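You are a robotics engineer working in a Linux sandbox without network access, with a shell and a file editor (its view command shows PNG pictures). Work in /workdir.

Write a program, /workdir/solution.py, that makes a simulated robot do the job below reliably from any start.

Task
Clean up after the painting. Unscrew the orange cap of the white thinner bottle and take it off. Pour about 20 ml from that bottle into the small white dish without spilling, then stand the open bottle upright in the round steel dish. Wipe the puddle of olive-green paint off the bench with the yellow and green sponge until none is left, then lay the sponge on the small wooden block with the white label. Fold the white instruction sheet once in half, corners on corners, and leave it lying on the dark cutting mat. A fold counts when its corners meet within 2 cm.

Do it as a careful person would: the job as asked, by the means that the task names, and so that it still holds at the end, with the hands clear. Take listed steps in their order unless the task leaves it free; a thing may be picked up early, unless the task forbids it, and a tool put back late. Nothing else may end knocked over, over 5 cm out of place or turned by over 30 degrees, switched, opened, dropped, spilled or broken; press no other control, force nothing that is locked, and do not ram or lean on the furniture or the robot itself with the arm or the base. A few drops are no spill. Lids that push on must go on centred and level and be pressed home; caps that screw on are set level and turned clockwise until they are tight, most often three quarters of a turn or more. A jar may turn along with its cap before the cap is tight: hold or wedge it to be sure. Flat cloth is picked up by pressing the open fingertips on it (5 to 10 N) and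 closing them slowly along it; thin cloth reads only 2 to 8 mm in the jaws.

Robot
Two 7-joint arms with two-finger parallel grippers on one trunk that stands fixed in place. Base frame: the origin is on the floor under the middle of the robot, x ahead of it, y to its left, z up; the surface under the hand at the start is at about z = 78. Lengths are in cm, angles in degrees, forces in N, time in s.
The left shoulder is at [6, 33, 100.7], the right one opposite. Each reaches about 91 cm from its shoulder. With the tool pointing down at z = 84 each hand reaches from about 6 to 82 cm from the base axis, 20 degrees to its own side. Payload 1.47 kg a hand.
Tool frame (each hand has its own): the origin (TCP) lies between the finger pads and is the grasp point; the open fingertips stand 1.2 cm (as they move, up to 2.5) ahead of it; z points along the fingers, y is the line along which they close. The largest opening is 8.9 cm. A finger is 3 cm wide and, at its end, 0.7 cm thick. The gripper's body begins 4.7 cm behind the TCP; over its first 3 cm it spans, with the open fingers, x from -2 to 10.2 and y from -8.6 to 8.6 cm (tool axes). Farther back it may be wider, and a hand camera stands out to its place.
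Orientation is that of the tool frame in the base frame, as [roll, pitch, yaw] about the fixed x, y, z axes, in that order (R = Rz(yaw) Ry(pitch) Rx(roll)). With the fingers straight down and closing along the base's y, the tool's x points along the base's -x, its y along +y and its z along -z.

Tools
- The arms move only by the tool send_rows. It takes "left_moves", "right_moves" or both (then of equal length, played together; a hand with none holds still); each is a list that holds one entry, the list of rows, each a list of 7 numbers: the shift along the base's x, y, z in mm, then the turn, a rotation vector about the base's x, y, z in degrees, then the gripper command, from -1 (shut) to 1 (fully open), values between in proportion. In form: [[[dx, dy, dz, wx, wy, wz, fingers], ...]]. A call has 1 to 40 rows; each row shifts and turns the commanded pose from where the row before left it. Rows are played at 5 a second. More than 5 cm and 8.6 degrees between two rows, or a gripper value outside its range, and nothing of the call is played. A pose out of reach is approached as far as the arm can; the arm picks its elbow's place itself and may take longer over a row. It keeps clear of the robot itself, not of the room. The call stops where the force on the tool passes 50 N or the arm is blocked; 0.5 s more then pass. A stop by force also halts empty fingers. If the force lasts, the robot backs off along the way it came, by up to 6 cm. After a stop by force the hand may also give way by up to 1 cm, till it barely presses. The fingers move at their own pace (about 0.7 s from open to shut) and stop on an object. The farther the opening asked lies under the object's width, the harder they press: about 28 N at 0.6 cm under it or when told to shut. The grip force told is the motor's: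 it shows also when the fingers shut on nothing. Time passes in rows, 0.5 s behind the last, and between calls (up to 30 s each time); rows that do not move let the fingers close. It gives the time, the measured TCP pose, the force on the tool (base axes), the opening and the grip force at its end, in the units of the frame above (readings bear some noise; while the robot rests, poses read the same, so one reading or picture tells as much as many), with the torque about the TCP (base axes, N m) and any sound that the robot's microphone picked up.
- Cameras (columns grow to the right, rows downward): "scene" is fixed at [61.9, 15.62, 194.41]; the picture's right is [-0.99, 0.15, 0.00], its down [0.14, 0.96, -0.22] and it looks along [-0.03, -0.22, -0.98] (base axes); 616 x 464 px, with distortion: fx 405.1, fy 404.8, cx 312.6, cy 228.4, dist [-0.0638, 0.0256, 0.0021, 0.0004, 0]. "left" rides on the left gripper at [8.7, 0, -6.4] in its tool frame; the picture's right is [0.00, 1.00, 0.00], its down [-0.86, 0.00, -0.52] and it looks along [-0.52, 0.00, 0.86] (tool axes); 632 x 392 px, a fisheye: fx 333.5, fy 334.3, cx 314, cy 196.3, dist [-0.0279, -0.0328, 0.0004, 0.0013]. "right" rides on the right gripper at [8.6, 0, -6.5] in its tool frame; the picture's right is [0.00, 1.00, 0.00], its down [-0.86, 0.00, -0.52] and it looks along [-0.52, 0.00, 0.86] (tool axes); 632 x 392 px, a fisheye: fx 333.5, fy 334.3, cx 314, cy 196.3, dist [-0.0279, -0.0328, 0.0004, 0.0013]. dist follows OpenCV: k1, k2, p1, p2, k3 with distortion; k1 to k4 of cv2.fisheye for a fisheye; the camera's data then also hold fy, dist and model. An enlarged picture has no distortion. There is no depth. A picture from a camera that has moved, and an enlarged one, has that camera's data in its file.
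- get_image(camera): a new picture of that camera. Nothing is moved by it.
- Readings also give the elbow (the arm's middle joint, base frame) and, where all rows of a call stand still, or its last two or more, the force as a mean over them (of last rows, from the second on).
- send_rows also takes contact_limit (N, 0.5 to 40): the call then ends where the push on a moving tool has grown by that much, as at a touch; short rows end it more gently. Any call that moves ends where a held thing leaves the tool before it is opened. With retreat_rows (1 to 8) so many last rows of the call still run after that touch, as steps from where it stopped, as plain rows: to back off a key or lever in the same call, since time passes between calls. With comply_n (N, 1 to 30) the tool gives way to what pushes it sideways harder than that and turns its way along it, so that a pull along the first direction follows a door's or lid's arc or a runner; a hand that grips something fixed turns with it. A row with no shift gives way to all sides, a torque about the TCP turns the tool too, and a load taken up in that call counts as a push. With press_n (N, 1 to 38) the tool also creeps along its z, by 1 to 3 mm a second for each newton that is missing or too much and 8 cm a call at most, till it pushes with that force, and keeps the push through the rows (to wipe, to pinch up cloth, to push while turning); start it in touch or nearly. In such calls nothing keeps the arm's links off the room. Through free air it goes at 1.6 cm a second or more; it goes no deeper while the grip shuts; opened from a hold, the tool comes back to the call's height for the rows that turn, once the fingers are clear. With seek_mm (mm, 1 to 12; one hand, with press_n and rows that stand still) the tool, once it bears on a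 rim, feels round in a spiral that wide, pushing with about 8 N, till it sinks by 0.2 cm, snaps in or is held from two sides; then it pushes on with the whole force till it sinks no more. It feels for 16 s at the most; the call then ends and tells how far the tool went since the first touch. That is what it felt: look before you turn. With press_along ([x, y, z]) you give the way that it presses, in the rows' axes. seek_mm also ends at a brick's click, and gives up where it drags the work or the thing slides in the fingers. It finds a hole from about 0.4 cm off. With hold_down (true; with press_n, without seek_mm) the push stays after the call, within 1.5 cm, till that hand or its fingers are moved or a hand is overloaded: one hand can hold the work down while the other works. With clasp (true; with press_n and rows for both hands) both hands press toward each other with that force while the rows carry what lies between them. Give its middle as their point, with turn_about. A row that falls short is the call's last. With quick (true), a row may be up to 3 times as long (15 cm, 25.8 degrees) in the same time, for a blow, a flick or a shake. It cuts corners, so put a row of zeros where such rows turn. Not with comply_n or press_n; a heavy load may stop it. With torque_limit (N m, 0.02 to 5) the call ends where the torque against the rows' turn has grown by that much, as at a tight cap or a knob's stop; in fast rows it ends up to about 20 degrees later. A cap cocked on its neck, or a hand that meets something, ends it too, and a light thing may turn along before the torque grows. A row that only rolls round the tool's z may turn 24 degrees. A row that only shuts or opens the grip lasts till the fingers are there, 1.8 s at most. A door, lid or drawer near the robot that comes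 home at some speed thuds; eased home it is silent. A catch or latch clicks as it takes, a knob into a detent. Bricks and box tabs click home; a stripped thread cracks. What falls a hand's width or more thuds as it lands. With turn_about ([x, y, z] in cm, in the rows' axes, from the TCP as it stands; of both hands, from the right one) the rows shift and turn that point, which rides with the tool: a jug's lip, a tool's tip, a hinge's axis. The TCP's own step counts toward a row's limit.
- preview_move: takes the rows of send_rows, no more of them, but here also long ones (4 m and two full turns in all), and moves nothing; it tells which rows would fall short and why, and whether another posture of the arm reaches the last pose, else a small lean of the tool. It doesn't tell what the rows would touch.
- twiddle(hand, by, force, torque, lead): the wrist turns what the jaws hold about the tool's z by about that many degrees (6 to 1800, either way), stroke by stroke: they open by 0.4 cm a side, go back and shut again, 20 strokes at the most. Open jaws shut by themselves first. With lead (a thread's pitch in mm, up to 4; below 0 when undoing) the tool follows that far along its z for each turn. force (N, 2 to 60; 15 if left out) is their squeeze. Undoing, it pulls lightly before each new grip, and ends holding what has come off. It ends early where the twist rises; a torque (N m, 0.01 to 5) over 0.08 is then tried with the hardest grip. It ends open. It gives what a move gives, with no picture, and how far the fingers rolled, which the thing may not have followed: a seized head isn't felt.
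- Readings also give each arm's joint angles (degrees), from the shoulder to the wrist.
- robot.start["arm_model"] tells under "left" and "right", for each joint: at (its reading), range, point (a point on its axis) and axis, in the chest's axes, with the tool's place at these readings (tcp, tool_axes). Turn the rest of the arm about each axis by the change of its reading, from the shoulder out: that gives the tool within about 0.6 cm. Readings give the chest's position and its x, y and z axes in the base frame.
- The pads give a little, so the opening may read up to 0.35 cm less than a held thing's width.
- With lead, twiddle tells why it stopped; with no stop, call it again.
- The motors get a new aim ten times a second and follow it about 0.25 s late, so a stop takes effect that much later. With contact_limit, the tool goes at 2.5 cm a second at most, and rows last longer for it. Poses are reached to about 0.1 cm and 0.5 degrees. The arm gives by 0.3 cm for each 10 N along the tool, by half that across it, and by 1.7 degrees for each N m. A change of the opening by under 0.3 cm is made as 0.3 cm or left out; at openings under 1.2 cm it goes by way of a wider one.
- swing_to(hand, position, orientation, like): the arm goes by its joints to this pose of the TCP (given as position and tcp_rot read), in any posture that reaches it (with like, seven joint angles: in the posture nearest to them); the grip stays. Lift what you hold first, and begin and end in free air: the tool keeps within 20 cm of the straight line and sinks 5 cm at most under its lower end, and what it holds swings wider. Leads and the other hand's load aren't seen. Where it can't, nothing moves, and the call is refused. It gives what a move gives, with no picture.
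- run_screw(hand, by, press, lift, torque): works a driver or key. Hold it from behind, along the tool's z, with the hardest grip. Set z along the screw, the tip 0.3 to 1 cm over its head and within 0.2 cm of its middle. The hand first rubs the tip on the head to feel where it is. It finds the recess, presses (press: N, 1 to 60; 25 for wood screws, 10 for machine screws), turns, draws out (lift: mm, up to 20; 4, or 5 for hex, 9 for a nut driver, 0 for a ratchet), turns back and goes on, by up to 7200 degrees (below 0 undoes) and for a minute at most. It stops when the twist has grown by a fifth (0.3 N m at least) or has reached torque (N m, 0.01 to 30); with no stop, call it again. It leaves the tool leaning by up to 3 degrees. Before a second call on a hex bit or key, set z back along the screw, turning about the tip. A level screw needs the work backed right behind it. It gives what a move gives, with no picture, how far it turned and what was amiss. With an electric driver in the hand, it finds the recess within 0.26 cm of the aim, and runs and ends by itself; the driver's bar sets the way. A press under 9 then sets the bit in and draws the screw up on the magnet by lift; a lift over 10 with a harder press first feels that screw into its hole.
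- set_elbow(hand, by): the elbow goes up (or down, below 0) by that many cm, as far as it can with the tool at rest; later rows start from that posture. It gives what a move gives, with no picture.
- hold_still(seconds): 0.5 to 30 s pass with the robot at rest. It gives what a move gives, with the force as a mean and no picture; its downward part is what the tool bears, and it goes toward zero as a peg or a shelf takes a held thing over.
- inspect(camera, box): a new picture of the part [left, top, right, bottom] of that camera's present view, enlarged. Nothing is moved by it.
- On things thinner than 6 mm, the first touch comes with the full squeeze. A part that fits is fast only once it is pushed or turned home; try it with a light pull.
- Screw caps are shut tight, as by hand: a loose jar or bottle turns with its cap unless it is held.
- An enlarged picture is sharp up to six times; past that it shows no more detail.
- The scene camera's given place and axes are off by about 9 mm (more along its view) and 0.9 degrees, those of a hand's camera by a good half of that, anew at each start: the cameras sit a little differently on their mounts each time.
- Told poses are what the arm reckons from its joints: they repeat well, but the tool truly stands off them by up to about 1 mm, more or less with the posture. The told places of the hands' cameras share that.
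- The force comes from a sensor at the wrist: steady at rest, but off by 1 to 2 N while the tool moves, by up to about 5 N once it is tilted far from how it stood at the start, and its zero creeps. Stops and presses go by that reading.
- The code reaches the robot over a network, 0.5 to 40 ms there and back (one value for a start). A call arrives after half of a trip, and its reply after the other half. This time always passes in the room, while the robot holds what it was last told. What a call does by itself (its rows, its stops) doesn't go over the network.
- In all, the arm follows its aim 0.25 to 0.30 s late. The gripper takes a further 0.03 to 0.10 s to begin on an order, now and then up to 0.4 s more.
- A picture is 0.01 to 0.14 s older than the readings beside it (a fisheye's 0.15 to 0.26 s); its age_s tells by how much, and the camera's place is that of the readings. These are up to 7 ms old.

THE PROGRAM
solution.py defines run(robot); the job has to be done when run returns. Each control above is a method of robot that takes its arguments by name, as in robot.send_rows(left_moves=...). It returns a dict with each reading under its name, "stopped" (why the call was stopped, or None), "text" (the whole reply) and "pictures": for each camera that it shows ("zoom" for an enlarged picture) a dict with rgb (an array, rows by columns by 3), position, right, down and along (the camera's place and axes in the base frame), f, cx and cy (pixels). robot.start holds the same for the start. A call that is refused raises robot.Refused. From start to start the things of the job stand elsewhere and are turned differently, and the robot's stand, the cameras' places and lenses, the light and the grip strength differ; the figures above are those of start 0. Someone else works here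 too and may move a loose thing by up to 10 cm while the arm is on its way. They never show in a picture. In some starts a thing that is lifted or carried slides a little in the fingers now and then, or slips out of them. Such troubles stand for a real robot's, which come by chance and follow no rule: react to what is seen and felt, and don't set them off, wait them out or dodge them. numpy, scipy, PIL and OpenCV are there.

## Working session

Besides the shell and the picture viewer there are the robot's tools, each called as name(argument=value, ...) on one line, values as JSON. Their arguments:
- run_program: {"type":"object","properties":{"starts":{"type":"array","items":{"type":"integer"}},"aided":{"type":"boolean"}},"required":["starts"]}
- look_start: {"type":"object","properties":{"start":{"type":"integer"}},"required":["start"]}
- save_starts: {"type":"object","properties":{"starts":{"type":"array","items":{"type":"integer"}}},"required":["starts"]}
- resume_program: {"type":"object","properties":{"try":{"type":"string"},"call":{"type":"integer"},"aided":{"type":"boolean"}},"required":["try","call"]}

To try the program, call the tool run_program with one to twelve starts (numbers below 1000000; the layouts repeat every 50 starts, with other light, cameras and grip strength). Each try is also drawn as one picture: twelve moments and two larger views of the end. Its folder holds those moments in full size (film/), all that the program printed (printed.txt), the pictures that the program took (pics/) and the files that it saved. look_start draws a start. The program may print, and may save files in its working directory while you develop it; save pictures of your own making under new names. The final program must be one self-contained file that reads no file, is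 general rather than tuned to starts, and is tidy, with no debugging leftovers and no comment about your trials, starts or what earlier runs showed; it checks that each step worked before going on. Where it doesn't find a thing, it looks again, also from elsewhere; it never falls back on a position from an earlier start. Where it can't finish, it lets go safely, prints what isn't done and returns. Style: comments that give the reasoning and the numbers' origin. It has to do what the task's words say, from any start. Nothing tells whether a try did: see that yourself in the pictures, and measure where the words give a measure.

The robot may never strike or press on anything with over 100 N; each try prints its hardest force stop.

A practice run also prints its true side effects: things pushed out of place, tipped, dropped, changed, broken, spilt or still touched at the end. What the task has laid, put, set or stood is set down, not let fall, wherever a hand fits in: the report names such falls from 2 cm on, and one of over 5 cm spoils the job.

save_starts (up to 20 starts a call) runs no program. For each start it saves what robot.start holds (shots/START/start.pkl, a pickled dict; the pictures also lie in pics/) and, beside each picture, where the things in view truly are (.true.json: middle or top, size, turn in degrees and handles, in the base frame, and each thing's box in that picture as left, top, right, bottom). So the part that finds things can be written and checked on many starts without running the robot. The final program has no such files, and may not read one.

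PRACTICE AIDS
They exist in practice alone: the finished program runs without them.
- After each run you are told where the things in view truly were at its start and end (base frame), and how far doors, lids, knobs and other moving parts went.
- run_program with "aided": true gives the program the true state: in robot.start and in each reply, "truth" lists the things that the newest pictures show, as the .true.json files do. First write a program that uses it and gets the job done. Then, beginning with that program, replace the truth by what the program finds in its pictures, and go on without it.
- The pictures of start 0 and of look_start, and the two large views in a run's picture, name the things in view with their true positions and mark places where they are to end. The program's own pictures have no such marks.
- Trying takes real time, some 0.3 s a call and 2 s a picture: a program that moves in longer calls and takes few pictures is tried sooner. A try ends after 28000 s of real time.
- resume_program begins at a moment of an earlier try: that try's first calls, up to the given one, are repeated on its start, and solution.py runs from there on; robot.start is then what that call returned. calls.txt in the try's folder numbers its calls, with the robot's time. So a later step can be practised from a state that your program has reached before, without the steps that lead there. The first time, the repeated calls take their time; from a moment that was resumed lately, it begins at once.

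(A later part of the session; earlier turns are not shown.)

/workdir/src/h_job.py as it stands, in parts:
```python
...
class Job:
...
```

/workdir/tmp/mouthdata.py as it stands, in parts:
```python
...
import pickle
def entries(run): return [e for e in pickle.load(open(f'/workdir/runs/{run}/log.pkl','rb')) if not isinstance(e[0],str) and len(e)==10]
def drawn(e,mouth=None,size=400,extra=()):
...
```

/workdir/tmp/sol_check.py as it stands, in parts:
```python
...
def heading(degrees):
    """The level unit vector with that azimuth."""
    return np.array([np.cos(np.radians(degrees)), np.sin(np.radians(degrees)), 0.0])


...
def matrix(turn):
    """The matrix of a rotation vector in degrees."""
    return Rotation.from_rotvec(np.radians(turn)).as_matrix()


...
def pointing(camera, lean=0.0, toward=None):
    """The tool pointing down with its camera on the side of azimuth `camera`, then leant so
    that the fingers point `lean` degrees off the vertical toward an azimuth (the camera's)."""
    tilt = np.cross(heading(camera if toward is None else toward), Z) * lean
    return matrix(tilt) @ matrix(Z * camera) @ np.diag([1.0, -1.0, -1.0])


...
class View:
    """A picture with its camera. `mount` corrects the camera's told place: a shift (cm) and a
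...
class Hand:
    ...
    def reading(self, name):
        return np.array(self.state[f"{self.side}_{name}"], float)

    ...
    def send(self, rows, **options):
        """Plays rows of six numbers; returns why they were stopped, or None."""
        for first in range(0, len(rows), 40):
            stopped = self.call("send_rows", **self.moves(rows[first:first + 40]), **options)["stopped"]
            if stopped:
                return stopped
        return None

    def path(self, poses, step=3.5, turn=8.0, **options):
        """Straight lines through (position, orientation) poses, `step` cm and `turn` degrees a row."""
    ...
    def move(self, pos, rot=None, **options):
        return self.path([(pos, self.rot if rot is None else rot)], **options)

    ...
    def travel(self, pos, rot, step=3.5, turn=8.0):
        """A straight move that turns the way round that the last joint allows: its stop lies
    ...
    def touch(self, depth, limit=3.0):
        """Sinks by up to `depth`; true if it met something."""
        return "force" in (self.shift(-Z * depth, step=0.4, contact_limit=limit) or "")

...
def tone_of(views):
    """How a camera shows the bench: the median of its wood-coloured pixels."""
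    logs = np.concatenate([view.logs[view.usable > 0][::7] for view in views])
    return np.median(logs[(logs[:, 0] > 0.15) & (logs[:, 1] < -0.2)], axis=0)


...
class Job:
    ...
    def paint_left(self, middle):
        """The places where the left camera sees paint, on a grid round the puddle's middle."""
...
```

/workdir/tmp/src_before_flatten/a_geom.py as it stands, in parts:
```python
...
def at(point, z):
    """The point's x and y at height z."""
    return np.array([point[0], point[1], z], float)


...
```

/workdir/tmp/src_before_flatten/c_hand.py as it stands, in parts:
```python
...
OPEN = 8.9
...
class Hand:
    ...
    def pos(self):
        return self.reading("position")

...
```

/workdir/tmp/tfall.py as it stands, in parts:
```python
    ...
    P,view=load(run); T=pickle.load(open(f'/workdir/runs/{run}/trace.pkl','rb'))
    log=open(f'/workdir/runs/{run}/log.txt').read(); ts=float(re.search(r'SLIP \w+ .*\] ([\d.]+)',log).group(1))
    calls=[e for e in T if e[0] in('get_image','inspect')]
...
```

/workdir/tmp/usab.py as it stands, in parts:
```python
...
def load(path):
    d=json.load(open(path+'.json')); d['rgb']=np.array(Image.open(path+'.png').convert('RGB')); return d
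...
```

View /workdir/tmp/m.png

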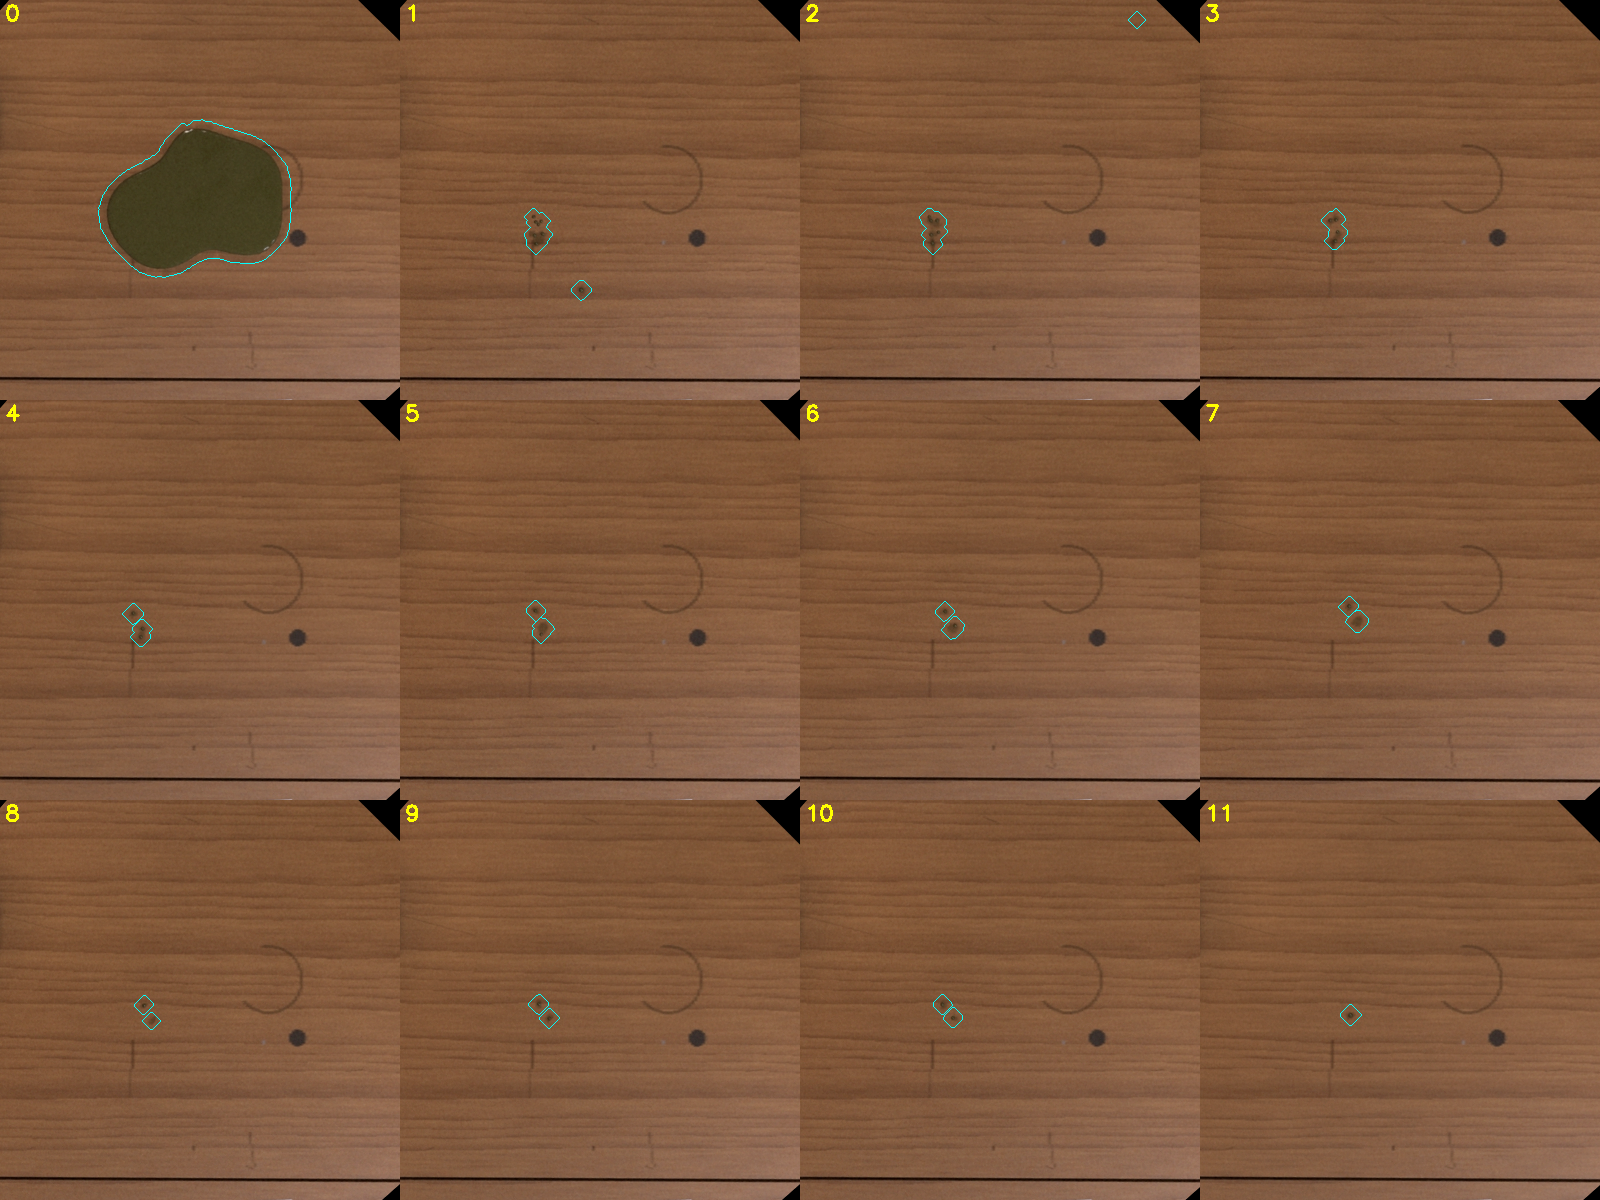

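```bash
cd /workdir && for f in runs/04[0-9]*/log.txt runs/05*/log.txt; do n=$(grep -c "^  paint" $f); [ $n -gt 0 ] && echo $n $(basename $(dirname $f)) $(grep "^  paint" $f | awk '{printf "%s ",$3}'); done | sort -n | awk '{c[$1]++; if($1>=4) print} END{for(k in c) print k, c[k]}'; python - <<'EOF'
import pickle,numpy as np
np.set_printoptions(precision=2,suppress=True,linewidth=200)
for s,a,b in ((13015,262,420),(13010,240,340)):
    tr=pickle.load(open(f'runs/057_start{s}/trace.pkl','rb'))
    print('==',s)
    for i,t in enumerate(tr):
        if a<t[2]<b and t[1]=='right' and t[3][2]<83:
            print(i,t[0],t[2],t[3],np.round(t[7],2),t[8],(t[9] or '')[:20])
EOF
grep -n "" runs/057_start13015/calls.txt | awk '$2>325 && $2<365' | cut -c1-60
```

```text
4 040_start2028 69.867 0.195 0.07 0.0
4 040_start3032 71.676 0.238 0.086 0.0
4 040_start4018 23.023 0.055 0.082 0.0
4 043_start37 39.91 0.023 0.047 0.0
4 045_start8004 27.43 0.094 0.055 0.0
4 045_start8006 71.258 0.043 0.117 0.0
4 045_start8034 70.68 0.25 0.25 0.0
4 054_start11019 70.848 0.039 0.086 0.0
4 054_start11020 25.902 0.418 0.695 0.0
4 054_start11026 71.574 0.695 0.043 0.0
4 054_start11033 71.227 0.25 0.281 0.016
4 056_start12002 64.363 0.145 0.156 0.0
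4 056_start12024 71.398 0.074 0.074 0.0
4 057_start12023 28.754 0.125 0.094 0.023
4 057_start12039 70.242 0.145 0.07 0.0
4 057_start13018 24.375 0.641 0.082 0.0
5 040_start4015 73.109 0.203 0.207 0.031 0.0
5 043_start4015 71.215 0.234 0.203 0.137 0.0
5 043_start4018 31.914 0.238 0.188 0.031 0.016
5 054_start11021 71.508 0.141 0.191 0.051 0.0
5 054_start11023 26.613 0.133 0.062 0.035 0.0
5 056_start12029 70.473 0.145 0.098 0.09 0.016
5 056_start12036 29.102 0.211 0.27 0.062 0.0
6 045_start8013 71.301 0.648 0.355 0.094 0.074 0.0
6 045_start8029 70.227 0.109 0.098 0.094 0.129 0.023
6 054_start11017 39.719 0.312 0.23 0.082 0.059 0.0
6 054_start11030 70.84 0.434 0.484 0.324 0.125 0.0
6 057_start13007 71.527 0.109 0.297 0.133 0.07 0.0
7 040_start5003 71.043 0.293 0.434 0.402 0.184 0.082 0.0
8 043_start39 69.121 0.387 0.105 0.105 0.055 0.094 0.066 0.0
10 040_start2025 26.043 0.762 0.305 0.18 0.172 0.211 0.184 0.133 0.023 0.0
12 043_start2020 26.094 0.332 0.238 0.352 0.438 0.359 0.203 0.312 0.434 0.34 0.223 0.246
12 057_start13015 71.762 0.648 0.512 0.277 0.266 0.215 0.195 0.258 0.078 0.152 0.137 0.109
2 11
3 27
4 16
5 7
6 5
7 1
8 1
10 1
12 2
== 13015
151 send_rows 280.5 [37.68  1.54 82.63] [4.63 6.7 ] [-0.1  0.1  0.2] 
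152 send_rows 281.8 [37.66  1.55 81.88] [4.63 6.6 ] [0.2 0.4 1.3] stopped in row 4 (ri
153 send_rows 290.4 [38.41  0.68 81.48] [4.68 7.3 ] [ 0.  -1.8  4.1] 
154 send_rows 291.3 [37.82  1.38 81.49] [4.68 7.7 ] [ 1.5 -1.3  4.1] 
156 send_rows 293.9 [38.99 -2.73 82.61] [4.63 6.3 ] [0.1 0.9 0.2] 
157 send_rows 295.3 [38.99 -2.68 81.89] [4.63 6.6 ] [0.2 0.3 1.1] stopped in row 4 (ri
158 send_rows 303.8 [39.57 -3.51 81.47] [4.68 7.5 ] [-0.1 -1.9  4. ] 
159 send_rows 304.7 [38.96 -2.86 81.53] [4.68 7.1 ] [ 1.3 -1.6  3.8] 
161 send_rows 307.8 [37.92  5.35 82.54] [4.63 6.6 ] [-0.3  0.7  0.5] 
162 send_rows 309.1 [37.96  5.34 81.9 ] [4.63 6.6 ] [-0.2  0.6  1. ] stopped in row 4 (ri
163 send_rows 317.6 [38.61  4.43 81.46] [4.68 7.4 ] [ 0.3 -1.9  3.8] 
164 send_rows 318.6 [38.04  5.05 81.47] [4.68 7.9 ] [ 1.3 -1.4  4. ] 
171 send_rows 337.4 [42.14 -1.64 82.61] [4.63 6.2 ] [0.  0.1 0.3] 
172 send_rows 338.7 [42.21 -1.72 81.88] [4.63 6.6 ] [0.1 0.3 1.4] stopped in row 4 (ri
173 send_rows 345.1 [42.25 -1.85 81.48] [4.68 6.8 ] [ 0.9 -2.4  4.1] 
180 send_rows 363.5 [37.68 -4.4  82.61] [4.63 6.2 ] [0.2 0.6 0.5] 
181 send_rows 364.9 [37.74 -4.39 81.83] [4.63 7.1 ] [0.3 0.  1.8] stopped in row 4 (ri
182 send_rows 371.2 [37.67 -4.64 81.56] [4.68 7.8 ] [ 0.7 -1.1  3.5] 
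184 send_rows 374.8 [25.2   7.62 82.59] [4.63 6.3 ] [0.  0.4 0.3] 
185 send_rows 376.1 [25.22  7.63 81.92] [4.63 6.7 ] [0.  0.5 1.1] stopped in row 4 (ri
186 send_rows 381.7 [25.26  7.35 81.49] [4.68 7.4 ] [ 0.5 -2.2  4.2] 
193 send_rows 400.7 [41.87 -2.19 82.66] [4.63 6.1 ] [0.8 0.4 0.8] 
194 send_rows 402.0 [41.93 -2.21 81.88] [4.63 6.9 ] [0.2 0.3 1.5] stopped in row 4 (ri
195 send_rows 408.4 [41.94 -2.36 81.53] [4.68 7.5 ] [ 0.8 -1.7  3.7] 
== 13010
144 send_rows 266.9 [35.66 10.48 81.42] [8.87 0.  ] [-0.1 -0.5  0.5] 
145 send_rows 268.1 [35.69 10.58 81.63] [4.67 8.  ] [-0.5 -0.9  5. ] 
153 send_rows 288.2 [37.45  2.06 82.63] [4.61 6.2 ] [ 0.2 -0.6  0.5] 
154 send_rows 289.5 [37.52  2.06 82.01] [4.64 6.2 ] [-0.2 -0.3  2. ] stopped in row 4 (ri
155 send_rows 298.0 [37.8   1.63 81.69] [4.64 7.7 ] [ 0.5 -2.1  4.1] 
156 send_rows 298.8 [37.5   1.93 81.72] [4.64 7.1 ] [ 1.1 -1.9  3.7] 
158 send_rows 301.7 [40.94 -1.65 82.53] [4.61 5.6 ] [ 0.1 -0.3  0.7] 
159 send_rows 302.9 [40.93 -1.64 82.11] [4.61 6.1 ] [-0.2  0.   1.4] stopped in row 3 (ri
160 send_rows 310.7 [41.16 -1.88 81.72] [4.64 7.5 ] [ 1.1 -2.   3.9] 
162 send_rows 313.8 [34.09  4.36 82.55] [4.61 5.4 ] [-0.7 -0.2  0.2] 
163 send_rows 315.1 [34.18  4.41 82.05] [4.61 6.  ] [-0.3 -0.6  1.8] stopped in row 4 (ri
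164 send_rows 323.6 [34.86  3.51 81.75] [4.64 6.6 ] [-0.1 -2.5  3.6] 
165 send_rows 324.6 [34.2   4.25 81.75] [4.64 6.9 ] [ 0.6 -1.8  3.7] 
167 send_rows 327.5 [38.43  0.14 82.59] [4.61 5.7 ] [ 0.  -0.1  0.8] 
168 send_rows 328.8 [38.47  0.07 82.06] [4.61 6.8 ] [-0.1 -0.4  1.8] stopped in row 4 (ri
169 send_rows 337.1 [38.58  0.01 81.76] [4.64 7.3 ] [ 1.8 -1.   3.8] 
168:168 326.1 s send_rows
169:169 326.5 s inspect
170:170 330.6 s send_rows
171:171 334.9 s send_rows
172:172 337.4 s send_rows
173:173 338.7 s send_rows
174:174 345.1 s send_rows
175:175 346.4 s send_rows
176:176 348.7 s send_rows
177:177 352.8 s send_rows
178:178 353.2 s inspect
179:179 357.4 s send_rows
180:180 361.2 s send_rows
181:181 363.5 s send_rows
182:182 364.9 s send_rows
```

```bash
cd /workdir && head -3 runs/057_start13015/log.txt; grep -n "return" src/d_calib.py | tail -3; cat > exp_wipe.py <<'EOF'
import sys,pickle,io,contextlib; sys.path.insert(0,'/workdir')
from dev import *
from i_fold import *
def setup(robot,run,middle,poses):
    st=robot.start; st.setdefault('pictures',{})
    for s in ('left','right'): st['pictures'].update(robot.get_image(camera=s)['pictures'])
    j=Job(robot); L,R=j.left,j.right
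    line=open(f'/workdir/runs/{run}/log.txt').readline(); m=np.array(line[line.index('[')+1:line.index(']')].split(),float)
    L.mount,R.mount=m[:6],m[6:]
    L.tone=tone_of([View(pickle.load(open(f'/workdir/runs/{run}/log.pkl','rb'))[0][2])]) if 0 else tone_of([L.first_sight[0]])
    L.opening=OPEN; R.opening=4.4
    j.room.poses.update({k:np.array(v,float) for k,v in poses.items()})
    return j
def look(j,middle):
    with contextlib.redirect_stdout(io.StringIO()):
        j.right.travel(at(middle-22*Y,87.5),j.right.rot,step=2.5)
        grid,paint=j.paint_left(middle)
    lab,n=ndimage.label(paint>0,np.ones((3,3)))
    spots=[((grid[lab==k]*paint[lab==k][:,None]).sum(0)/paint[lab==k].sum(),paint[lab==k].sum()/16) for k in range(1,n+1)]
    print('   paint',round(paint.sum()/16,3),[(p[:2].round(1).tolist(),round(float(a),2)) for p,a in spots], j.right.state['time_s'])
    if paint.sum()/16<0.03: return None
    return (grid*paint[...,None]).sum((0,1))/paint.sum()
def land(R,spot,rot):
    with contextlib.redirect_stdout(io.StringIO()):
        R.path([(at(spot,87.0),rot),(at(spot,82.6),rot)],step=2.5); R.touch(2.5,limit=2)
def lift(R):
    print('   z',R.pos[2],R.reading('force'),R.width); R.move(at(R.pos,87.0),step=1.5)
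def rounds(R,spot,rot,radius,press,step=0.7,end=720):
    way=[spot+heading(a)*radius*min(a/270,1,(end-a)/90) for a in range(45,end+1,45)]
    R.path([(at(p,R.pos[2]),rot) for p in way],step=step,press_n=press)
def trial(robot,ways,run='057_start13015',middle=(37.7,1.5,78),poses=None):
    middle=np.array(middle,float)
    j=setup(robot,run,middle,poses or {SHEET:(65.7,-2.5,4),DISH:(32.2,-14.9,0),BLOCK:(35.1,-28.8,88),STEEL:(35.1,36.5,0),BOTTLE:(35.1,36.5,0)})
    p=look(j,middle)
    for name,way in ways:
        if p is None: break
        print(name); way(j.right,p); p=look(j,middle)
EOF
cat > solution.py <<'EOF'
import sys; sys.path.insert(0,'/workdir')
from exp_wipe import *
rot=pointing(30)
def way(off,press):
    def f(R,p):
        spot=p+off*heading(30); land(R,spot,rot); rounds(R,spot,rot,1.5,press); lift(R)
    return f
def run(robot): trial(robot,[('8N end',way(2.5,8)),('8N other end',way(-2.5,8)),('8N mid',way(0,8))])
EOF
```

```text
  swing right [ 37. -48. -43. 123. -31.  95.   2.] [-16. -30. -12. 126.  -6.  84. -25.]
  calib 1230 797 0.142 [ 0.26 -0.32 -0.99 -0.27 -0.11  0.06  0.04 -0.31 -0.22 -0.32 -0.32 -0.1 ]
  found cap [ 46.97 -34.12   0.  ] [0.76, 0.34]
42:    return np.array([row, column]) + [(a - c) / (2 * (a - 2 * b + c) - 1e-9) for a, b, c in lines]
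86:        return np.concatenate([(a - b)[:, :2] for a, b in places])
97:    return {"left": mounts[:6], "right": mounts[6:]}
```

resume_program(try="057_start13015", call=179)

```text
start 13015: the program ran to its end; ended at 366 s after 6 calls; force stops 0; side effects: sponge is still touched; picture: runs/058_start13015/film.png
truly, at the start (base frame, cm): thinner bottle middle [47.0, -34.1, 83.8], turned -37.0 degrees; white mixing dish middle [32.2, -14.9, 79.1], turned -79.0 degrees; dish top [35.1, 36.5, 79.4], turned -103.0 degrees; sponge middle [30.9, 15.4, 79.6]; wooden display base middle [35.1, -28.8, 78.9], turned -2.0 degrees; instruction sheet middle [65.7, -2.5, 78.3], its own corners [[50.2, 6.8, 78.0], [51.7, -13.9, 78.0], [81.1, -11.8, 78.3], [79.6, 8.9, 78.4]], 100% lying open; cutting mat top [75.3, -1.2, 78.3], turned -90.0 degrees; thinner cap middle [47.0, -34.1, 89.2], turned -37.0 degrees; timer dial middle [57.5, -38.5, 82.8], turned to 0.0 degrees (shut 0.0, open 355.0); kitchen timer middle [57.5, -38.5, 79.7], turned -90.0 degrees; black computer mouse middle [63.0, -26.9, 80.1], turned -87.0 degrees; left mouse button middle [65.3, -25.0, 81.0], turned to -0.0 degrees (shut 0.0, open 2.0); right mouse button middle [65.6, -28.5, 81.0], turned to -0.0 degrees (shut 0.0, open 2.0); steel parts dish middle [35.1, 36.5, 80.1], turned -103.0 degrees
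truly, at the end (base frame, cm): thinner bottle middle [34.6, 36.6, 85.2], turned -125.0 degrees; white mixing dish middle [32.2, -14.9, 79.1], turned -79.0 degrees; dish top [35.1, 36.5, 79.4], turned -103.0 degrees; sponge middle [37.5, -20.5, 85.2]; wooden display base middle [35.1, -28.8, 78.9], turned -2.0 degrees; instruction sheet middle [65.7, -2.5, 78.3], its own corners [[50.2, 6.8, 78.0], [51.7, -13.9, 78.0], [81.1, -11.8, 78.3], [79.6, 8.9, 78.4]], 100% lying open; cutting mat top [75.3, -1.2, 78.3], turned -90.0 degrees; timer dial middle [57.5, -38.5, 82.8], turned to 0.0 degrees (shut 0.0, open 355.0); black computer mouse middle [63.0, -26.9, 80.1], turned -87.0 degrees; kitchen timer middle [57.5, -38.5, 79.7], turned -90.0 degrees; left mouse button middle [65.3, -25.0, 81.0], turned to -0.0 degrees (shut 0.0, open 2.0); right mouse button middle [65.6, -28.5, 81.0], turned to -0.0 degrees (shut 0.0, open 2.0); thinner cap middle [43.4, 51.0, 78.7], turned -91.0 degrees; steel parts dish middle [35.1, 36.5, 80.1], turned -103.0 degrees; wooden stirrer middle [55.7, 55.5, 78.1], turned -88.0 degrees; blue sprue nippers middle [75.9, -23.1, 78.7], turned -90.0 degrees
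truly, parts that move: timer dial turns from 0 (shut) to 355 (open) degrees: 0 at the start, 0 to 0 on the way, 0 at the end; left mouse button turns from 0 (shut) to 2 (open) degrees: -0 at the start, -0 to -0 on the way, -0 at the end; right mouse button turns from 0 (shut) to 2 (open) degrees: -0 at the start, -0 to -0 on the way, -0 at the end; lamp head turns from -25 (shut) to 45 (open) degrees: 0 at the start, 0 to 0 on the way, 0 at the end; tweezer leg turns from 0 (shut) to 6 (open) degrees: -0 at the start, -0 to -0 on the way, -0 at the end; nipper handle turns from 0 (shut) to 18 (open) degrees: -0 at the start, -0 to -0 on the way, -0 at the end
  return _methods._mean(a, axis=axis, dtype=dtype,
  ret = ret.dtype.type(ret / rcount)
   paint 0.0 [] 366.1
```

```bash
cd /workdir && sed -i "s|line=open(f'/workdir/runs/{run}/log.txt').readline();|line=[l for l in open(f'/workdir/runs/{run}/log.txt') if 'calib' in l][0];|" exp_wipe.py && grep -n "line=" exp_wipe.py | cut -c1-120
```

```text
8:    line=[l for l in open(f'/workdir/runs/{run}/log.txt') if 'calib' in l][0]; m=np.array(line[line.index('[')+1:line.
```

resume_program(try="057_start13015", call=179)

```text
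start 13015: the program ran to its end; ended at 433 s after 30 calls; force stops 0; side effects: sponge is still touched; picture: runs/059_start13015/film.png
truly, at the start (base frame, cm): thinner bottle middle [47.0, -34.1, 83.8], turned -37.0 degrees; white mixing dish middle [32.2, -14.9, 79.1], turned -79.0 degrees; dish top [35.1, 36.5, 79.4], turned -103.0 degrees; sponge middle [30.9, 15.4, 79.6]; wooden display base middle [35.1, -28.8, 78.9], turned -2.0 degrees; instruction sheet middle [65.7, -2.5, 78.3], its own corners [[50.2, 6.8, 78.0], [51.7, -13.9, 78.0], [81.1, -11.8, 78.3], [79.6, 8.9, 78.4]], 100% lying open; cutting mat top [75.3, -1.2, 78.3], turned -90.0 degrees; thinner cap middle [47.0, -34.1, 89.2], turned -37.0 degrees; timer dial middle [57.5, -38.5, 82.8], turned to 0.0 degrees (shut 0.0, open 355.0); kitchen timer middle [57.5, -38.5, 79.7], turned -90.0 degrees; black computer mouse middle [63.0, -26.9, 80.1], turned -87.0 degrees; left mouse button middle [65.3, -25.0, 81.0], turned to -0.0 degrees (shut 0.0, open 2.0); right mouse button middle [65.6, -28.5, 81.0], turned to -0.0 degrees (shut 0.0, open 2.0); steel parts dish middle [35.1, 36.5, 80.1], turned -103.0 degrees
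truly, at the end (base frame, cm): thinner bottle middle [34.6, 36.6, 85.2], turned -125.0 degrees; white mixing dish middle [32.2, -14.9, 79.1], turned -79.0 degrees; dish top [35.1, 36.5, 79.4], turned -103.0 degrees; sponge middle [37.5, -20.5, 85.4]; wooden display base middle [35.1, -28.8, 78.9], turned -2.0 degrees; instruction sheet middle [65.7, -2.5, 78.3], its own corners [[50.2, 6.8, 78.0], [51.7, -13.9, 78.0], [81.1, -11.8, 78.3], [79.6, 8.9, 78.4]], 100% lying open; cutting mat top [75.3, -1.2, 78.3], turned -90.0 degrees; timer dial middle [57.5, -38.5, 82.8], turned to 0.0 degrees (shut 0.0, open 355.0); black computer mouse middle [63.0, -26.9, 80.1], turned -87.0 degrees; kitchen timer middle [57.5, -38.5, 79.7], turned -90.0 degrees; left mouse button middle [65.3, -25.0, 81.0], turned to -0.0 degrees (shut 0.0, open 2.0); right mouse button middle [65.6, -28.5, 81.0], turned to -0.0 degrees (shut 0.0, open 2.0); thinner cap middle [43.4, 51.0, 78.7], turned -91.0 degrees; steel parts dish middle [35.1, 36.5, 80.1], turned -103.0 degrees; wooden stirrer middle [55.7, 55.5, 78.1], turned -88.0 degrees; blue sprue nippers middle [75.9, -23.1, 78.7], turned -90.0 degrees
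truly, parts that move: timer dial turns from 0 (shut) to 355 (open) degrees: 0 at the start, 0 to 0 on the way, 0 at the end; left mouse button turns from 0 (shut) to 2 (open) degrees: -0 at the start, -0 to -0 on the way, -0 at the end; right mouse button turns from 0 (shut) to 2 (open) degrees: -0 at the start, -0 to -0 on the way, -0 at the end; scroll wheel turns from 0 (shut) to 360 (open) degrees: 0 at the start, 0 to 0 on the way, 0 at the end; nipper handle turns from 0 (shut) to 18 (open) degrees: -0 at the start, -0 to -0 on the way, -0 at the end
   paint 0.367 [([39.3, -3.3], 0.2), ([40.1, -3.2], 0.09), ([40.8, -3.4], 0.08)] 366.8
8N end
   z 81.03 [-1.1 -4.   7. ] 4.72
   paint 0.332 [([39.5, -3.2], 0.02), ([40.4, -2.9], 0.26), ([41.0, -3.5], 0.05)] 388.5
8N other end
   z 80.97 [-0.8 -3.9  7.6] 4.72
   paint 0.184 [([40.4, -2.5], 0.18)] 410.7
8N mid
   z 80.94 [-0.2 -4.   7. ] 4.72
   paint 0.035 [([40.7, -2.2], 0.04)] 433.3
```

```bash
cd /workdir && echo 0 > tmp/counter && cat > solution.py <<'EOF'
import sys; sys.path.insert(0,'/workdir')
from exp_wipe import *
rot=pointing(30); ax=heading(30); ay=heading(120)
def dwell(R,p):
    land(R,p+1.5*ax,rot); R.send([np.zeros(6)]*40,press_n=4); lift(R)
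def dabs(R,p):
    land(R,p+1.5*ax,rot)
    c=p+1.5*ax; way=[]
    for k in range(8):
        q=c+heading(k*137)*0.5*np.sqrt(k); way+=[(at(q,82.5),rot),(at(q,81.3),rot),(at(q,82.5),rot)]
    R.path(way,step=0.7); lift(R)
def stroke(d):
    def f(R,p):
        land(R,p-2.5*d,rot); R.path([(at(p+2.5*d,R.pos[2]),rot)],step=0.2,press_n=4); lift(R)
    return f
def big(off,radius,press,end,step=0.7):
    def f(R,p):
        spot=p+off*ax; land(R,spot,rot); rounds(R,spot,rot,radius,press,step,end); lift(R)
    return f
plans=[[('dwell',dwell),('dabs',dabs),('dabs',dabs)],
       [('stroke along',stroke(ax)),('stroke across',stroke(ay*0.8)),('stroke back',stroke(-ax))],
       [('mid 4N r1.5',big(0,1.5,4,720)),('mid 4N r2.5',big(0,2.5,4,720)),('mid 2N r2.5',big(0,2.5,2,720))]]
def run(robot):
    k=int(open('/workdir/tmp/counter').read()); open('/workdir/tmp/counter','w').write(str(k+1))
    trial(robot,plans[k])
EOF
```

```text
(no output)
```

resume_program(try="057_start13015", call=179)

```text
start 13015: the program ran to its end; ended at 445 s after 32 calls; force stops 0; side effects: sponge is still touched; picture: runs/060_start13015/film.png
truly, at the start (base frame, cm): thinner bottle middle [47.0, -34.1, 83.8], turned -37.0 degrees; white mixing dish middle [32.2, -14.9, 79.1], turned -79.0 degrees; dish top [35.1, 36.5, 79.4], turned -103.0 degrees; sponge middle [30.9, 15.4, 79.6]; wooden display base middle [35.1, -28.8, 78.9], turned -2.0 degrees; instruction sheet middle [65.7, -2.5, 78.3], its own corners [[50.2, 6.8, 78.0], [51.7, -13.9, 78.0], [81.1, -11.8, 78.3], [79.6, 8.9, 78.4]], 100% lying open; cutting mat top [75.3, -1.2, 78.3], turned -90.0 degrees; thinner cap middle [47.0, -34.1, 89.2], turned -37.0 degrees; timer dial middle [57.5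, -38.5, 82.8], turned to 0.0 degrees (shut 0.0, open 355.0); kitchen timer middle [57.5, -38.5, 79.7], turned -90.0 degrees; black computer mouse middle [63.0, -26.9, 80.1], turned -87.0 degrees; left mouse button middle [65.3, -25.0, 81.0], turned to -0.0 degrees (shut 0.0, open 2.0); right mouse button middle [65.6, -28.5, 81.0], turned to -0.0 degrees (shut 0.0, open 2.0); steel parts dish middle [35.1, 36.5, 80.1], turned -103.0 degrees
truly, at the end (base frame, cm): thinner bottle middle [34.6, 36.6, 85.2], turned -125.0 degrees; white mixing dish middle [32.2, -14.9, 79.1], turned -79.0 degrees; dish top [35.1, 36.5, 79.4], turned -103.0 degrees; sponge middle [37.7, -20.4, 85.2]; wooden display base middle [35.1, -28.8, 78.9], turned -2.0 degrees; instruction sheet middle [65.7, -2.5, 78.3], its own corners [[50.2, 6.8, 78.0], [51.7, -13.9, 78.0], [81.1, -11.8, 78.3], [79.6, 8.9, 78.4]], 100% lying open; cutting mat top [75.3, -1.2, 78.3], turned -90.0 degrees; timer dial middle [57.5, -38.5, 82.8], turned to 0.0 degrees (shut 0.0, open 355.0); black computer mouse middle [63.0, -26.9, 80.1], turned -87.0 degrees; kitchen timer middle [57.5, -38.5, 79.7], turned -90.0 degrees; left mouse button middle [65.3, -25.0, 81.0], turned to -0.0 degrees (shut 0.0, open 2.0); right mouse button middle [65.6, -28.5, 81.0], turned to -0.0 degrees (shut 0.0, open 2.0); thinner cap middle [43.4, 51.0, 78.7], turned -91.0 degrees; steel parts dish middle [35.1, 36.5, 80.1], turned -103.0 degrees; wooden stirrer middle [55.7, 55.5, 78.1], turned -88.0 degrees; blue sprue nippers middle [75.9, -23.1, 78.7], turned -90.0 degrees
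truly, parts that move: timer dial turns from 0 (shut) to 355 (open) degrees: 0 at the start, 0 to 0 on the way, 0 at the end; left mouse button turns from 0 (shut) to 2 (open) degrees: -0 at the start, -0 to -0 on the way, -0 at the end; right mouse button turns from 0 (shut) to 2 (open) degrees: -0 at the start, -0 to -0 on the way, -0 at the end; scroll wheel turns from 0 (shut) to 360 (open) degrees: 0 at the start, 0 to 0 on the way, 0 at the end; nipper handle turns from 0 (shut) to 18 (open) degrees: -0 at the start, -0 to -0 on the way, -0 at the end
   paint 0.363 [([39.4, -3.2], 0.21), ([40.5, -3.2], 0.15)] 365.4
dwell
   z 81.6 [-0.5  0.2  3.7] 4.68
   paint 0.352 [([39.7, -3.2], 0.35)] 390.1
dabs
   z 82.48 [0.  0.5 0.7] 4.63
   paint 0.031 [([40.1, -3.0], 0.03)] 417.1
dabs
   z 82.44 [0.3 0.7 0.2] 4.63
   paint 0.0 [] 444.7
```

resume_program(try="057_start13015", call=179)

```text
start 13015: the program ran to its end; ended at 409 s after 22 calls; force stops 0; side effects: sponge is still touched; picture: runs/061_start13015/film.png
truly, at the start (base frame, cm): thinner bottle middle [47.0, -34.1, 83.8], turned -37.0 degrees; white mixing dish middle [32.2, -14.9, 79.1], turned -79.0 degrees; dish top [35.1, 36.5, 79.4], turned -103.0 degrees; sponge middle [30.9, 15.4, 79.6]; wooden display base middle [35.1, -28.8, 78.9], turned -2.0 degrees; instruction sheet middle [65.7, -2.5, 78.3], its own corners [[50.2, 6.8, 78.0], [51.7, -13.9, 78.0], [81.1, -11.8, 78.3], [79.6, 8.9, 78.4]], 100% lying open; cutting mat top [75.3, -1.2, 78.3], turned -90.0 degrees; thinner cap middle [47.0, -34.1, 89.2], turned -37.0 degrees; timer dial middle [57.5, -38.5, 82.8], turned to 0.0 degrees (shut 0.0, open 355.0); kitchen timer middle [57.5, -38.5, 79.7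], turned -90.0 degrees; black computer mouse middle [63.0, -26.9, 80.1], turned -87.0 degrees; left mouse button middle [65.3, -25.0, 81.0], turned to -0.0 degrees (shut 0.0, open 2.0); right mouse button middle [65.6, -28.5, 81.0], turned to -0.0 degrees (shut 0.0, open 2.0); steel parts dish middle [35.1, 36.5, 80.1], turned -103.0 degrees
truly, at the end (base frame, cm): thinner bottle middle [34.6, 36.6, 85.2], turned -125.0 degrees; white mixing dish middle [32.2, -14.9, 79.1], turned -79.0 degrees; dish top [35.1, 36.5, 79.4], turned -103.0 degrees; sponge middle [37.6, -20.5, 85.2]; wooden display base middle [35.1, -28.8, 78.9], turned -2.0 degrees; instruction sheet middle [65.7, -2.5, 78.3], its own corners [[50.2, 6.8, 78.0], [51.7, -13.9, 78.0], [81.1, -11.8, 78.3], [79.6, 8.9, 78.4]], 100% lying open; cutting mat top [75.3, -1.2, 78.3], turned -90.0 degrees; timer dial middle [57.5, -38.5, 82.8], turned to 0.0 degrees (shut 0.0, open 355.0); black computer mouse middle [63.0, -26.9, 80.1], turned -87.0 degrees; kitchen timer middle [57.5, -38.5, 79.7], turned -90.0 degrees; left mouse button middle [65.3, -25.0, 81.0], turned to -0.0 degrees (shut 0.0, open 2.0); right mouse button middle [65.6, -28.5, 81.0], turned to -0.0 degrees (shut 0.0, open 2.0); thinner cap middle [43.4, 51.0, 78.7], turned -91.0 degrees; steel parts dish middle [35.1, 36.5, 80.1], turned -103.0 degrees; wooden stirrer middle [55.7, 55.5, 78.1], turned -88.0 degrees; blue sprue nippers middle [75.9, -23.1, 78.7], turned -90.0 degrees
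truly, parts that move: timer dial turns from 0 (shut) to 355 (open) degrees: 0 at the start, 0 to 0 on the way, 0 at the end; left mouse button turns from 0 (shut) to 2 (open) degrees: -0 at the start, -0 to -0 on the way, -0 at the end; right mouse button turns from 0 (shut) to 2 (open) degrees: -0 at the start, -0 to -0 on the way, -0 at the end; scroll wheel turns from 0 (shut) to 360 (open) degrees: 0 at the start, 0 to 0 on the way, 0 at the end; nipper handle turns from 0 (shut) to 18 (open) degrees: -0 at the start, -0 to -0 on the way, -0 at the end
   paint 0.363 [([39.4, -3.2], 0.21), ([40.5, -3.2], 0.15)] 365.4
stroke along
   z 81.56 [-1.6 -0.9  3.8] 4.68
   paint 0.59 [([39.3, -3.3], 0.29), ([40.5, -3.1], 0.3)] 387.6
stroke across
   z 81.56 [ 1.2 -0.9  3.4] 4.68
   paint 0.0 [] 409.4
```

resume_program(try="057_start13015", call=179)

```text
start 13015: the program ran to its end; ended at 441 s after 32 calls; force stops 0; side effects: sponge is still touched; picture: runs/062_start13015/film.png
truly, at the start (base frame, cm): thinner bottle middle [47.0, -34.1, 83.8], turned -37.0 degrees; white mixing dish middle [32.2, -14.9, 79.1], turned -79.0 degrees; dish top [35.1, 36.5, 79.4], turned -103.0 degrees; sponge middle [30.9, 15.4, 79.6]; wooden display base middle [35.1, -28.8, 78.9], turned -2.0 degrees; instruction sheet middle [65.7, -2.5, 78.3], its own corners [[50.2, 6.8, 78.0], [51.7, -13.9, 78.0], [81.1, -11.8, 78.3], [79.6, 8.9, 78.4]], 100% lying open; cutting mat top [75.3, -1.2, 78.3], turned -90.0 degrees; thinner cap middle [47.0, -34.1, 89.2], turned -37.0 degrees; timer dial middle [57.5, -38.5, 82.8], turned to 0.0 degrees (shut 0.0, open 355.0); kitchen timer middle [57.5, -38.5, 79.7], turned -90.0 degrees; black computer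 mouse middle [63.0, -26.9, 80.1], turned -87.0 degrees; left mouse button middle [65.3, -25.0, 81.0], turned to -0.0 degrees (shut 0.0, open 2.0); right mouse button middle [65.6, -28.5, 81.0], turned to -0.0 degrees (shut 0.0, open 2.0); steel parts dish middle [35.1, 36.5, 80.1], turned -103.0 degrees
truly, at the end (base frame, cm): thinner bottle middle [34.6, 36.6, 85.2], turned -125.0 degrees; white mixing dish middle [32.2, -14.9, 79.1], turned -79.0 degrees; dish top [35.1, 36.5, 79.4], turned -103.0 degrees; sponge middle [37.6, -20.5, 85.3]; wooden display base middle [35.1, -28.8, 78.9], turned -2.0 degrees; instruction sheet middle [65.7, -2.5, 78.3], its own corners [[50.2, 6.8, 78.0], [51.7, -13.9, 78.0], [81.1, -11.8, 78.3], [79.6, 8.9, 78.4]], 100% lying open; cutting mat top [75.3, -1.2, 78.3], turned -90.0 degrees; timer dial middle [57.5, -38.5, 82.8], turned to 0.0 degrees (shut 0.0, open 355.0); black computer mouse middle [63.0, -26.9, 80.1], turned -87.0 degrees; kitchen timer middle [57.5, -38.5, 79.7], turned -90.0 degrees; left mouse button middle [65.3, -25.0, 81.0], turned to -0.0 degrees (shut 0.0, open 2.0); right mouse button middle [65.6, -28.5, 81.0], turned to -0.0 degrees (shut 0.0, open 2.0); thinner cap middle [43.4, 51.0, 78.7], turned -91.0 degrees; steel parts dish middle [35.1, 36.5, 80.1], turned -103.0 degrees; wooden stirrer middle [55.7, 55.5, 78.1], turned -88.0 degrees; blue sprue nippers middle [75.9, -23.1, 78.7], turned -90.0 degrees
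truly, parts that move: timer dial turns from 0 (shut) to 355 (open) degrees: 0 at the start, 0 to 0 on the way, 0 at the end; left mouse button turns from 0 (shut) to 2 (open) degrees: -0 at the start, -0 to -0 on the way, -0 at the end; right mouse button turns from 0 (shut) to 2 (open) degrees: -0 at the start, -0 to -0 on the way, -0 at the end; scroll wheel turns from 0 (shut) to 360 (open) degrees: 0 at the start, 0 to 0 on the way, 0 at the end; nipper handle turns from 0 (shut) to 18 (open) degrees: -0 at the start, -0 to -0 on the way, -0 at the end
   paint 0.367 [([39.3, -3.3], 0.2), ([40.1, -3.2], 0.09), ([40.8, -3.4], 0.08)] 366.8
mid 4N r1.5
   z 81.52 [ 1.1 -1.5  3.8] 4.68
   paint 0.254 [([39.2, -3.1], 0.07), ([40.0, -3.0], 0.14), ([40.7, -3.4], 0.05)] 389.2
mid 4N r2.5
   z 81.54 [ 1.5 -1.5  3.5] 4.68
   paint 0.039 [([40.7, -3.4], 0.04)] 414.6
mid 2N r2.5
   z 81.76 [ 0.6 -0.4  2.1] 4.68
   paint 0.0 [] 440.7
```

```bash
cd /workdir && echo 0 > tmp/counter && cat > solution.py <<'EOF'
import sys; sys.path.insert(0,'/workdir')
from exp_wipe import *
rot=pointing(30); ax=heading(30); ay=heading(120)
def ell(off,a,b,press,step,end=720):
    def f(R,p):
        spot=p+off*ax; land(R,spot,rot)
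        way=[spot+matrix(Z*30)@(heading(t)*[a,b,0])*min(t/90,1,(end-t)/90) for t in range(45,end+1,45)]
        R.path([(at(q,R.pos[2]),rot) for q in way],step=step,press_n=press); lift(R)
    return f
plans=[[('ell 2.5 off, 1.2x2.5 step .5',ell(2.5,1.2,2.5,4,0.5)),('other end',ell(-2.5,1.2,2.5,4,0.5))],
       [('ell -2.5 off, 1.0x2.5 step .3',ell(-2.5,1.0,2.5,4,0.3,540)),('other end',ell(2.5,1.0,2.5,4,0.3,540))]]
def run(robot):
    k=int(open('/workdir/tmp/counter').read()); open('/workdir/tmp/counter','w').write(str(k+1))
    trial(robot,plans[k])
EOF
```

```text
(no output)
```

resume_program(try="057_start13015", call=179)

```text
start 13015: the program ran to its end; ended at 423 s after 24 calls; force stops 0; side effects: sponge is still touched; picture: runs/063_start13015/film.png
truly, at the start (base frame, cm): thinner bottle middle [47.0, -34.1, 83.8], turned -37.0 degrees; white mixing dish middle [32.2, -14.9, 79.1], turned -79.0 degrees; dish top [35.1, 36.5, 79.4], turned -103.0 degrees; sponge middle [30.9, 15.4, 79.6]; wooden display base middle [35.1, -28.8, 78.9], turned -2.0 degrees; instruction sheet middle [65.7, -2.5, 78.3], its own corners [[50.2, 6.8, 78.0], [51.7, -13.9, 78.0], [81.1, -11.8, 78.3], [79.6, 8.9, 78.4]], 100% lying open; cutting mat top [75.3, -1.2, 78.3], turned -90.0 degrees; thinner cap middle [47.0, -34.1, 89.2], turned -37.0 degrees; timer dial middle [57.5, -38.5, 82.8], turned to 0.0 degrees (shut 0.0, open 355.0); kitchen timer middle [57.5, -38.5, 79.7], turned -90.0 degrees; black computer mouse middle [63.0, -26.9, 80.1], turned -87.0 degrees; left mouse button middle [65.3, -25.0, 81.0], turned to -0.0 degrees (shut 0.0, open 2.0); right mouse button middle [65.6, -28.5, 81.0], turned to -0.0 degrees (shut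 0.0, open 2.0); steel parts dish middle [35.1, 36.5, 80.1], turned -103.0 degrees
truly, at the end (base frame, cm): thinner bottle middle [34.6, 36.6, 85.2], turned -125.0 degrees; white mixing dish middle [32.2, -14.9, 79.1], turned -79.0 degrees; dish top [35.1, 36.5, 79.4], turned -103.0 degrees; sponge middle [37.6, -20.5, 85.2]; wooden display base middle [35.1, -28.8, 78.9], turned -2.0 degrees; instruction sheet middle [65.7, -2.5, 78.3], its own corners [[50.2, 6.8, 78.0], [51.7, -13.9, 78.0], [81.1, -11.8, 78.3], [79.6, 8.9, 78.4]], 100% lying open; cutting mat top [75.3, -1.2, 78.3], turned -90.0 degrees; timer dial middle [57.5, -38.5, 82.8], turned to 0.0 degrees (shut 0.0, open 355.0); black computer mouse middle [63.0, -26.9, 80.1], turned -87.0 degrees; kitchen timer middle [57.5, -38.5, 79.7], turned -90.0 degrees; left mouse button middle [65.3, -25.0, 81.0], turned to -0.0 degrees (shut 0.0, open 2.0); right mouse button middle [65.6, -28.5, 81.0], turned to -0.0 degrees (shut 0.0, open 2.0); thinner cap middle [43.4, 51.0, 78.7], turned -91.0 degrees; steel parts dish middle [35.1, 36.5, 80.1], turned -103.0 degrees; wooden stirrer middle [55.7, 55.5, 78.1], turned -88.0 degrees; blue sprue nippers middle [75.9, -23.1, 78.7], turned -90.0 degrees
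truly, parts that move: timer dial turns from 0 (shut) to 355 (open) degrees: 0 at the start, 0 to 0 on the way, 0 at the end; left mouse button turns from 0 (shut) to 2 (open) degrees: -0 at the start, -0 to -0 on the way, -0 at the end; right mouse button turns from 0 (shut) to 2 (open) degrees: -0 at the start, -0 to -0 on the way, -0 at the end; scroll wheel turns from 0 (shut) to 360 (open) degrees: 0 at the start, 0 to 0 on the way, 0 at the end; nipper handle turns from 0 (shut) to 18 (open) degrees: -0 at the start, -0 to -0 on the way, -0 at the end
   paint 0.367 [([39.3, -3.3], 0.2), ([40.1, -3.2], 0.09), ([40.8, -3.4], 0.08)] 366.8
ell 2.5 off, 1.2x2.5 step .5
   z 81.53 [ 1.5 -1.6  3.6] 4.68
   paint 0.359 [([40.4, -3.2], 0.36)] 394.2
other end
   z 81.55 [ 1.5 -0.7  3.9] 4.68
   paint 0.215 [([40.5, -2.9], 0.21)] 422.9
```

resume_program(try="057_start13015", call=179)

```text
start 13015: the program ran to its end; ended at 426 s after 24 calls; force stops 0; side effects: sponge is still touched; picture: runs/064_start13015/film.png
truly, at the start (base frame, cm): thinner bottle middle [47.0, -34.1, 83.8], turned -37.0 degrees; white mixing dish middle [32.2, -14.9, 79.1], turned -79.0 degrees; dish top [35.1, 36.5, 79.4], turned -103.0 degrees; sponge middle [30.9, 15.4, 79.6]; wooden display base middle [35.1, -28.8, 78.9], turned -2.0 degrees; instruction sheet middle [65.7, -2.5, 78.3], its own corners [[50.2, 6.8, 78.0], [51.7, -13.9, 78.0], [81.1, -11.8, 78.3], [79.6, 8.9, 78.4]], 100% lying open; cutting mat top [75.3, -1.2, 78.3], turned -90.0 degrees; thinner cap middle [47.0, -34.1, 89.2], turned -37.0 degrees; timer dial middle [57.5, -38.5, 82.8], turned to 0.0 degrees (shut 0.0, open 355.0); kitchen timer middle [57.5, -38.5, 79.7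], turned -90.0 degrees; black computer mouse middle [63.0, -26.9, 80.1], turned -87.0 degrees; left mouse button middle [65.3, -25.0, 81.0], turned to -0.0 degrees (shut 0.0, open 2.0); right mouse button middle [65.6, -28.5, 81.0], turned to -0.0 degrees (shut 0.0, open 2.0); steel parts dish middle [35.1, 36.5, 80.1], turned -103.0 degrees
truly, at the end (base frame, cm): thinner bottle middle [34.6, 36.6, 85.2], turned -125.0 degrees; white mixing dish middle [32.2, -14.9, 79.1], turned -79.0 degrees; dish top [35.1, 36.5, 79.4], turned -103.0 degrees; sponge middle [37.6, -20.5, 85.2]; wooden display base middle [35.1, -28.8, 78.9], turned -2.0 degrees; instruction sheet middle [65.7, -2.5, 78.3], its own corners [[50.2, 6.8, 78.0], [51.7, -13.9, 78.0], [81.1, -11.8, 78.3], [79.6, 8.9, 78.4]], 100% lying open; cutting mat top [75.3, -1.2, 78.3], turned -90.0 degrees; timer dial middle [57.5, -38.5, 82.8], turned to 0.0 degrees (shut 0.0, open 355.0); black computer mouse middle [63.0, -26.9, 80.1], turned -87.0 degrees; kitchen timer middle [57.5, -38.5, 79.7], turned -90.0 degrees; left mouse button middle [65.3, -25.0, 81.0], turned to -0.0 degrees (shut 0.0, open 2.0); right mouse button middle [65.6, -28.5, 81.0], turned to -0.0 degrees (shut 0.0, open 2.0); thinner cap middle [43.4, 51.0, 78.7], turned -91.0 degrees; steel parts dish middle [35.1, 36.5, 80.1], turned -103.0 degrees; wooden stirrer middle [55.7, 55.5, 78.1], turned -88.0 degrees; blue sprue nippers middle [75.9, -23.1, 78.7], turned -90.0 degrees
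truly, parts that move: timer dial turns from 0 (shut) to 355 (open) degrees: 0 at the start, 0 to 0 on the way, 0 at the end; left mouse button turns from 0 (shut) to 2 (open) degrees: -0 at the start, -0 to -0 on the way, -0 at the end; right mouse button turns from 0 (shut) to 2 (open) degrees: -0 at the start, -0 to -0 on the way, -0 at the end; scroll wheel turns from 0 (shut) to 360 (open) degrees: 0 at the start, 0 to 0 on the way, 0 at the end; nipper handle turns from 0 (shut) to 18 (open) degrees: -0 at the start, -0 to -0 on the way, -0 at the end
   paint 0.379 [([39.3, -3.3], 0.21), ([40.2, -3.2], 0.09), ([40.8, -3.4], 0.08)] 366.8
ell -2.5 off, 1.0x2.5 step .3
   z 81.49 [-1.4  1.8  3.9] 4.68
   paint 0.562 [([40.0, -3.5], 0.56)] 396.6
other end
   z 81.52 [-2.   1.8  3.7] 4.68
   paint 0.027 [([40.5, -3.4], 0.03)] 425.5
```

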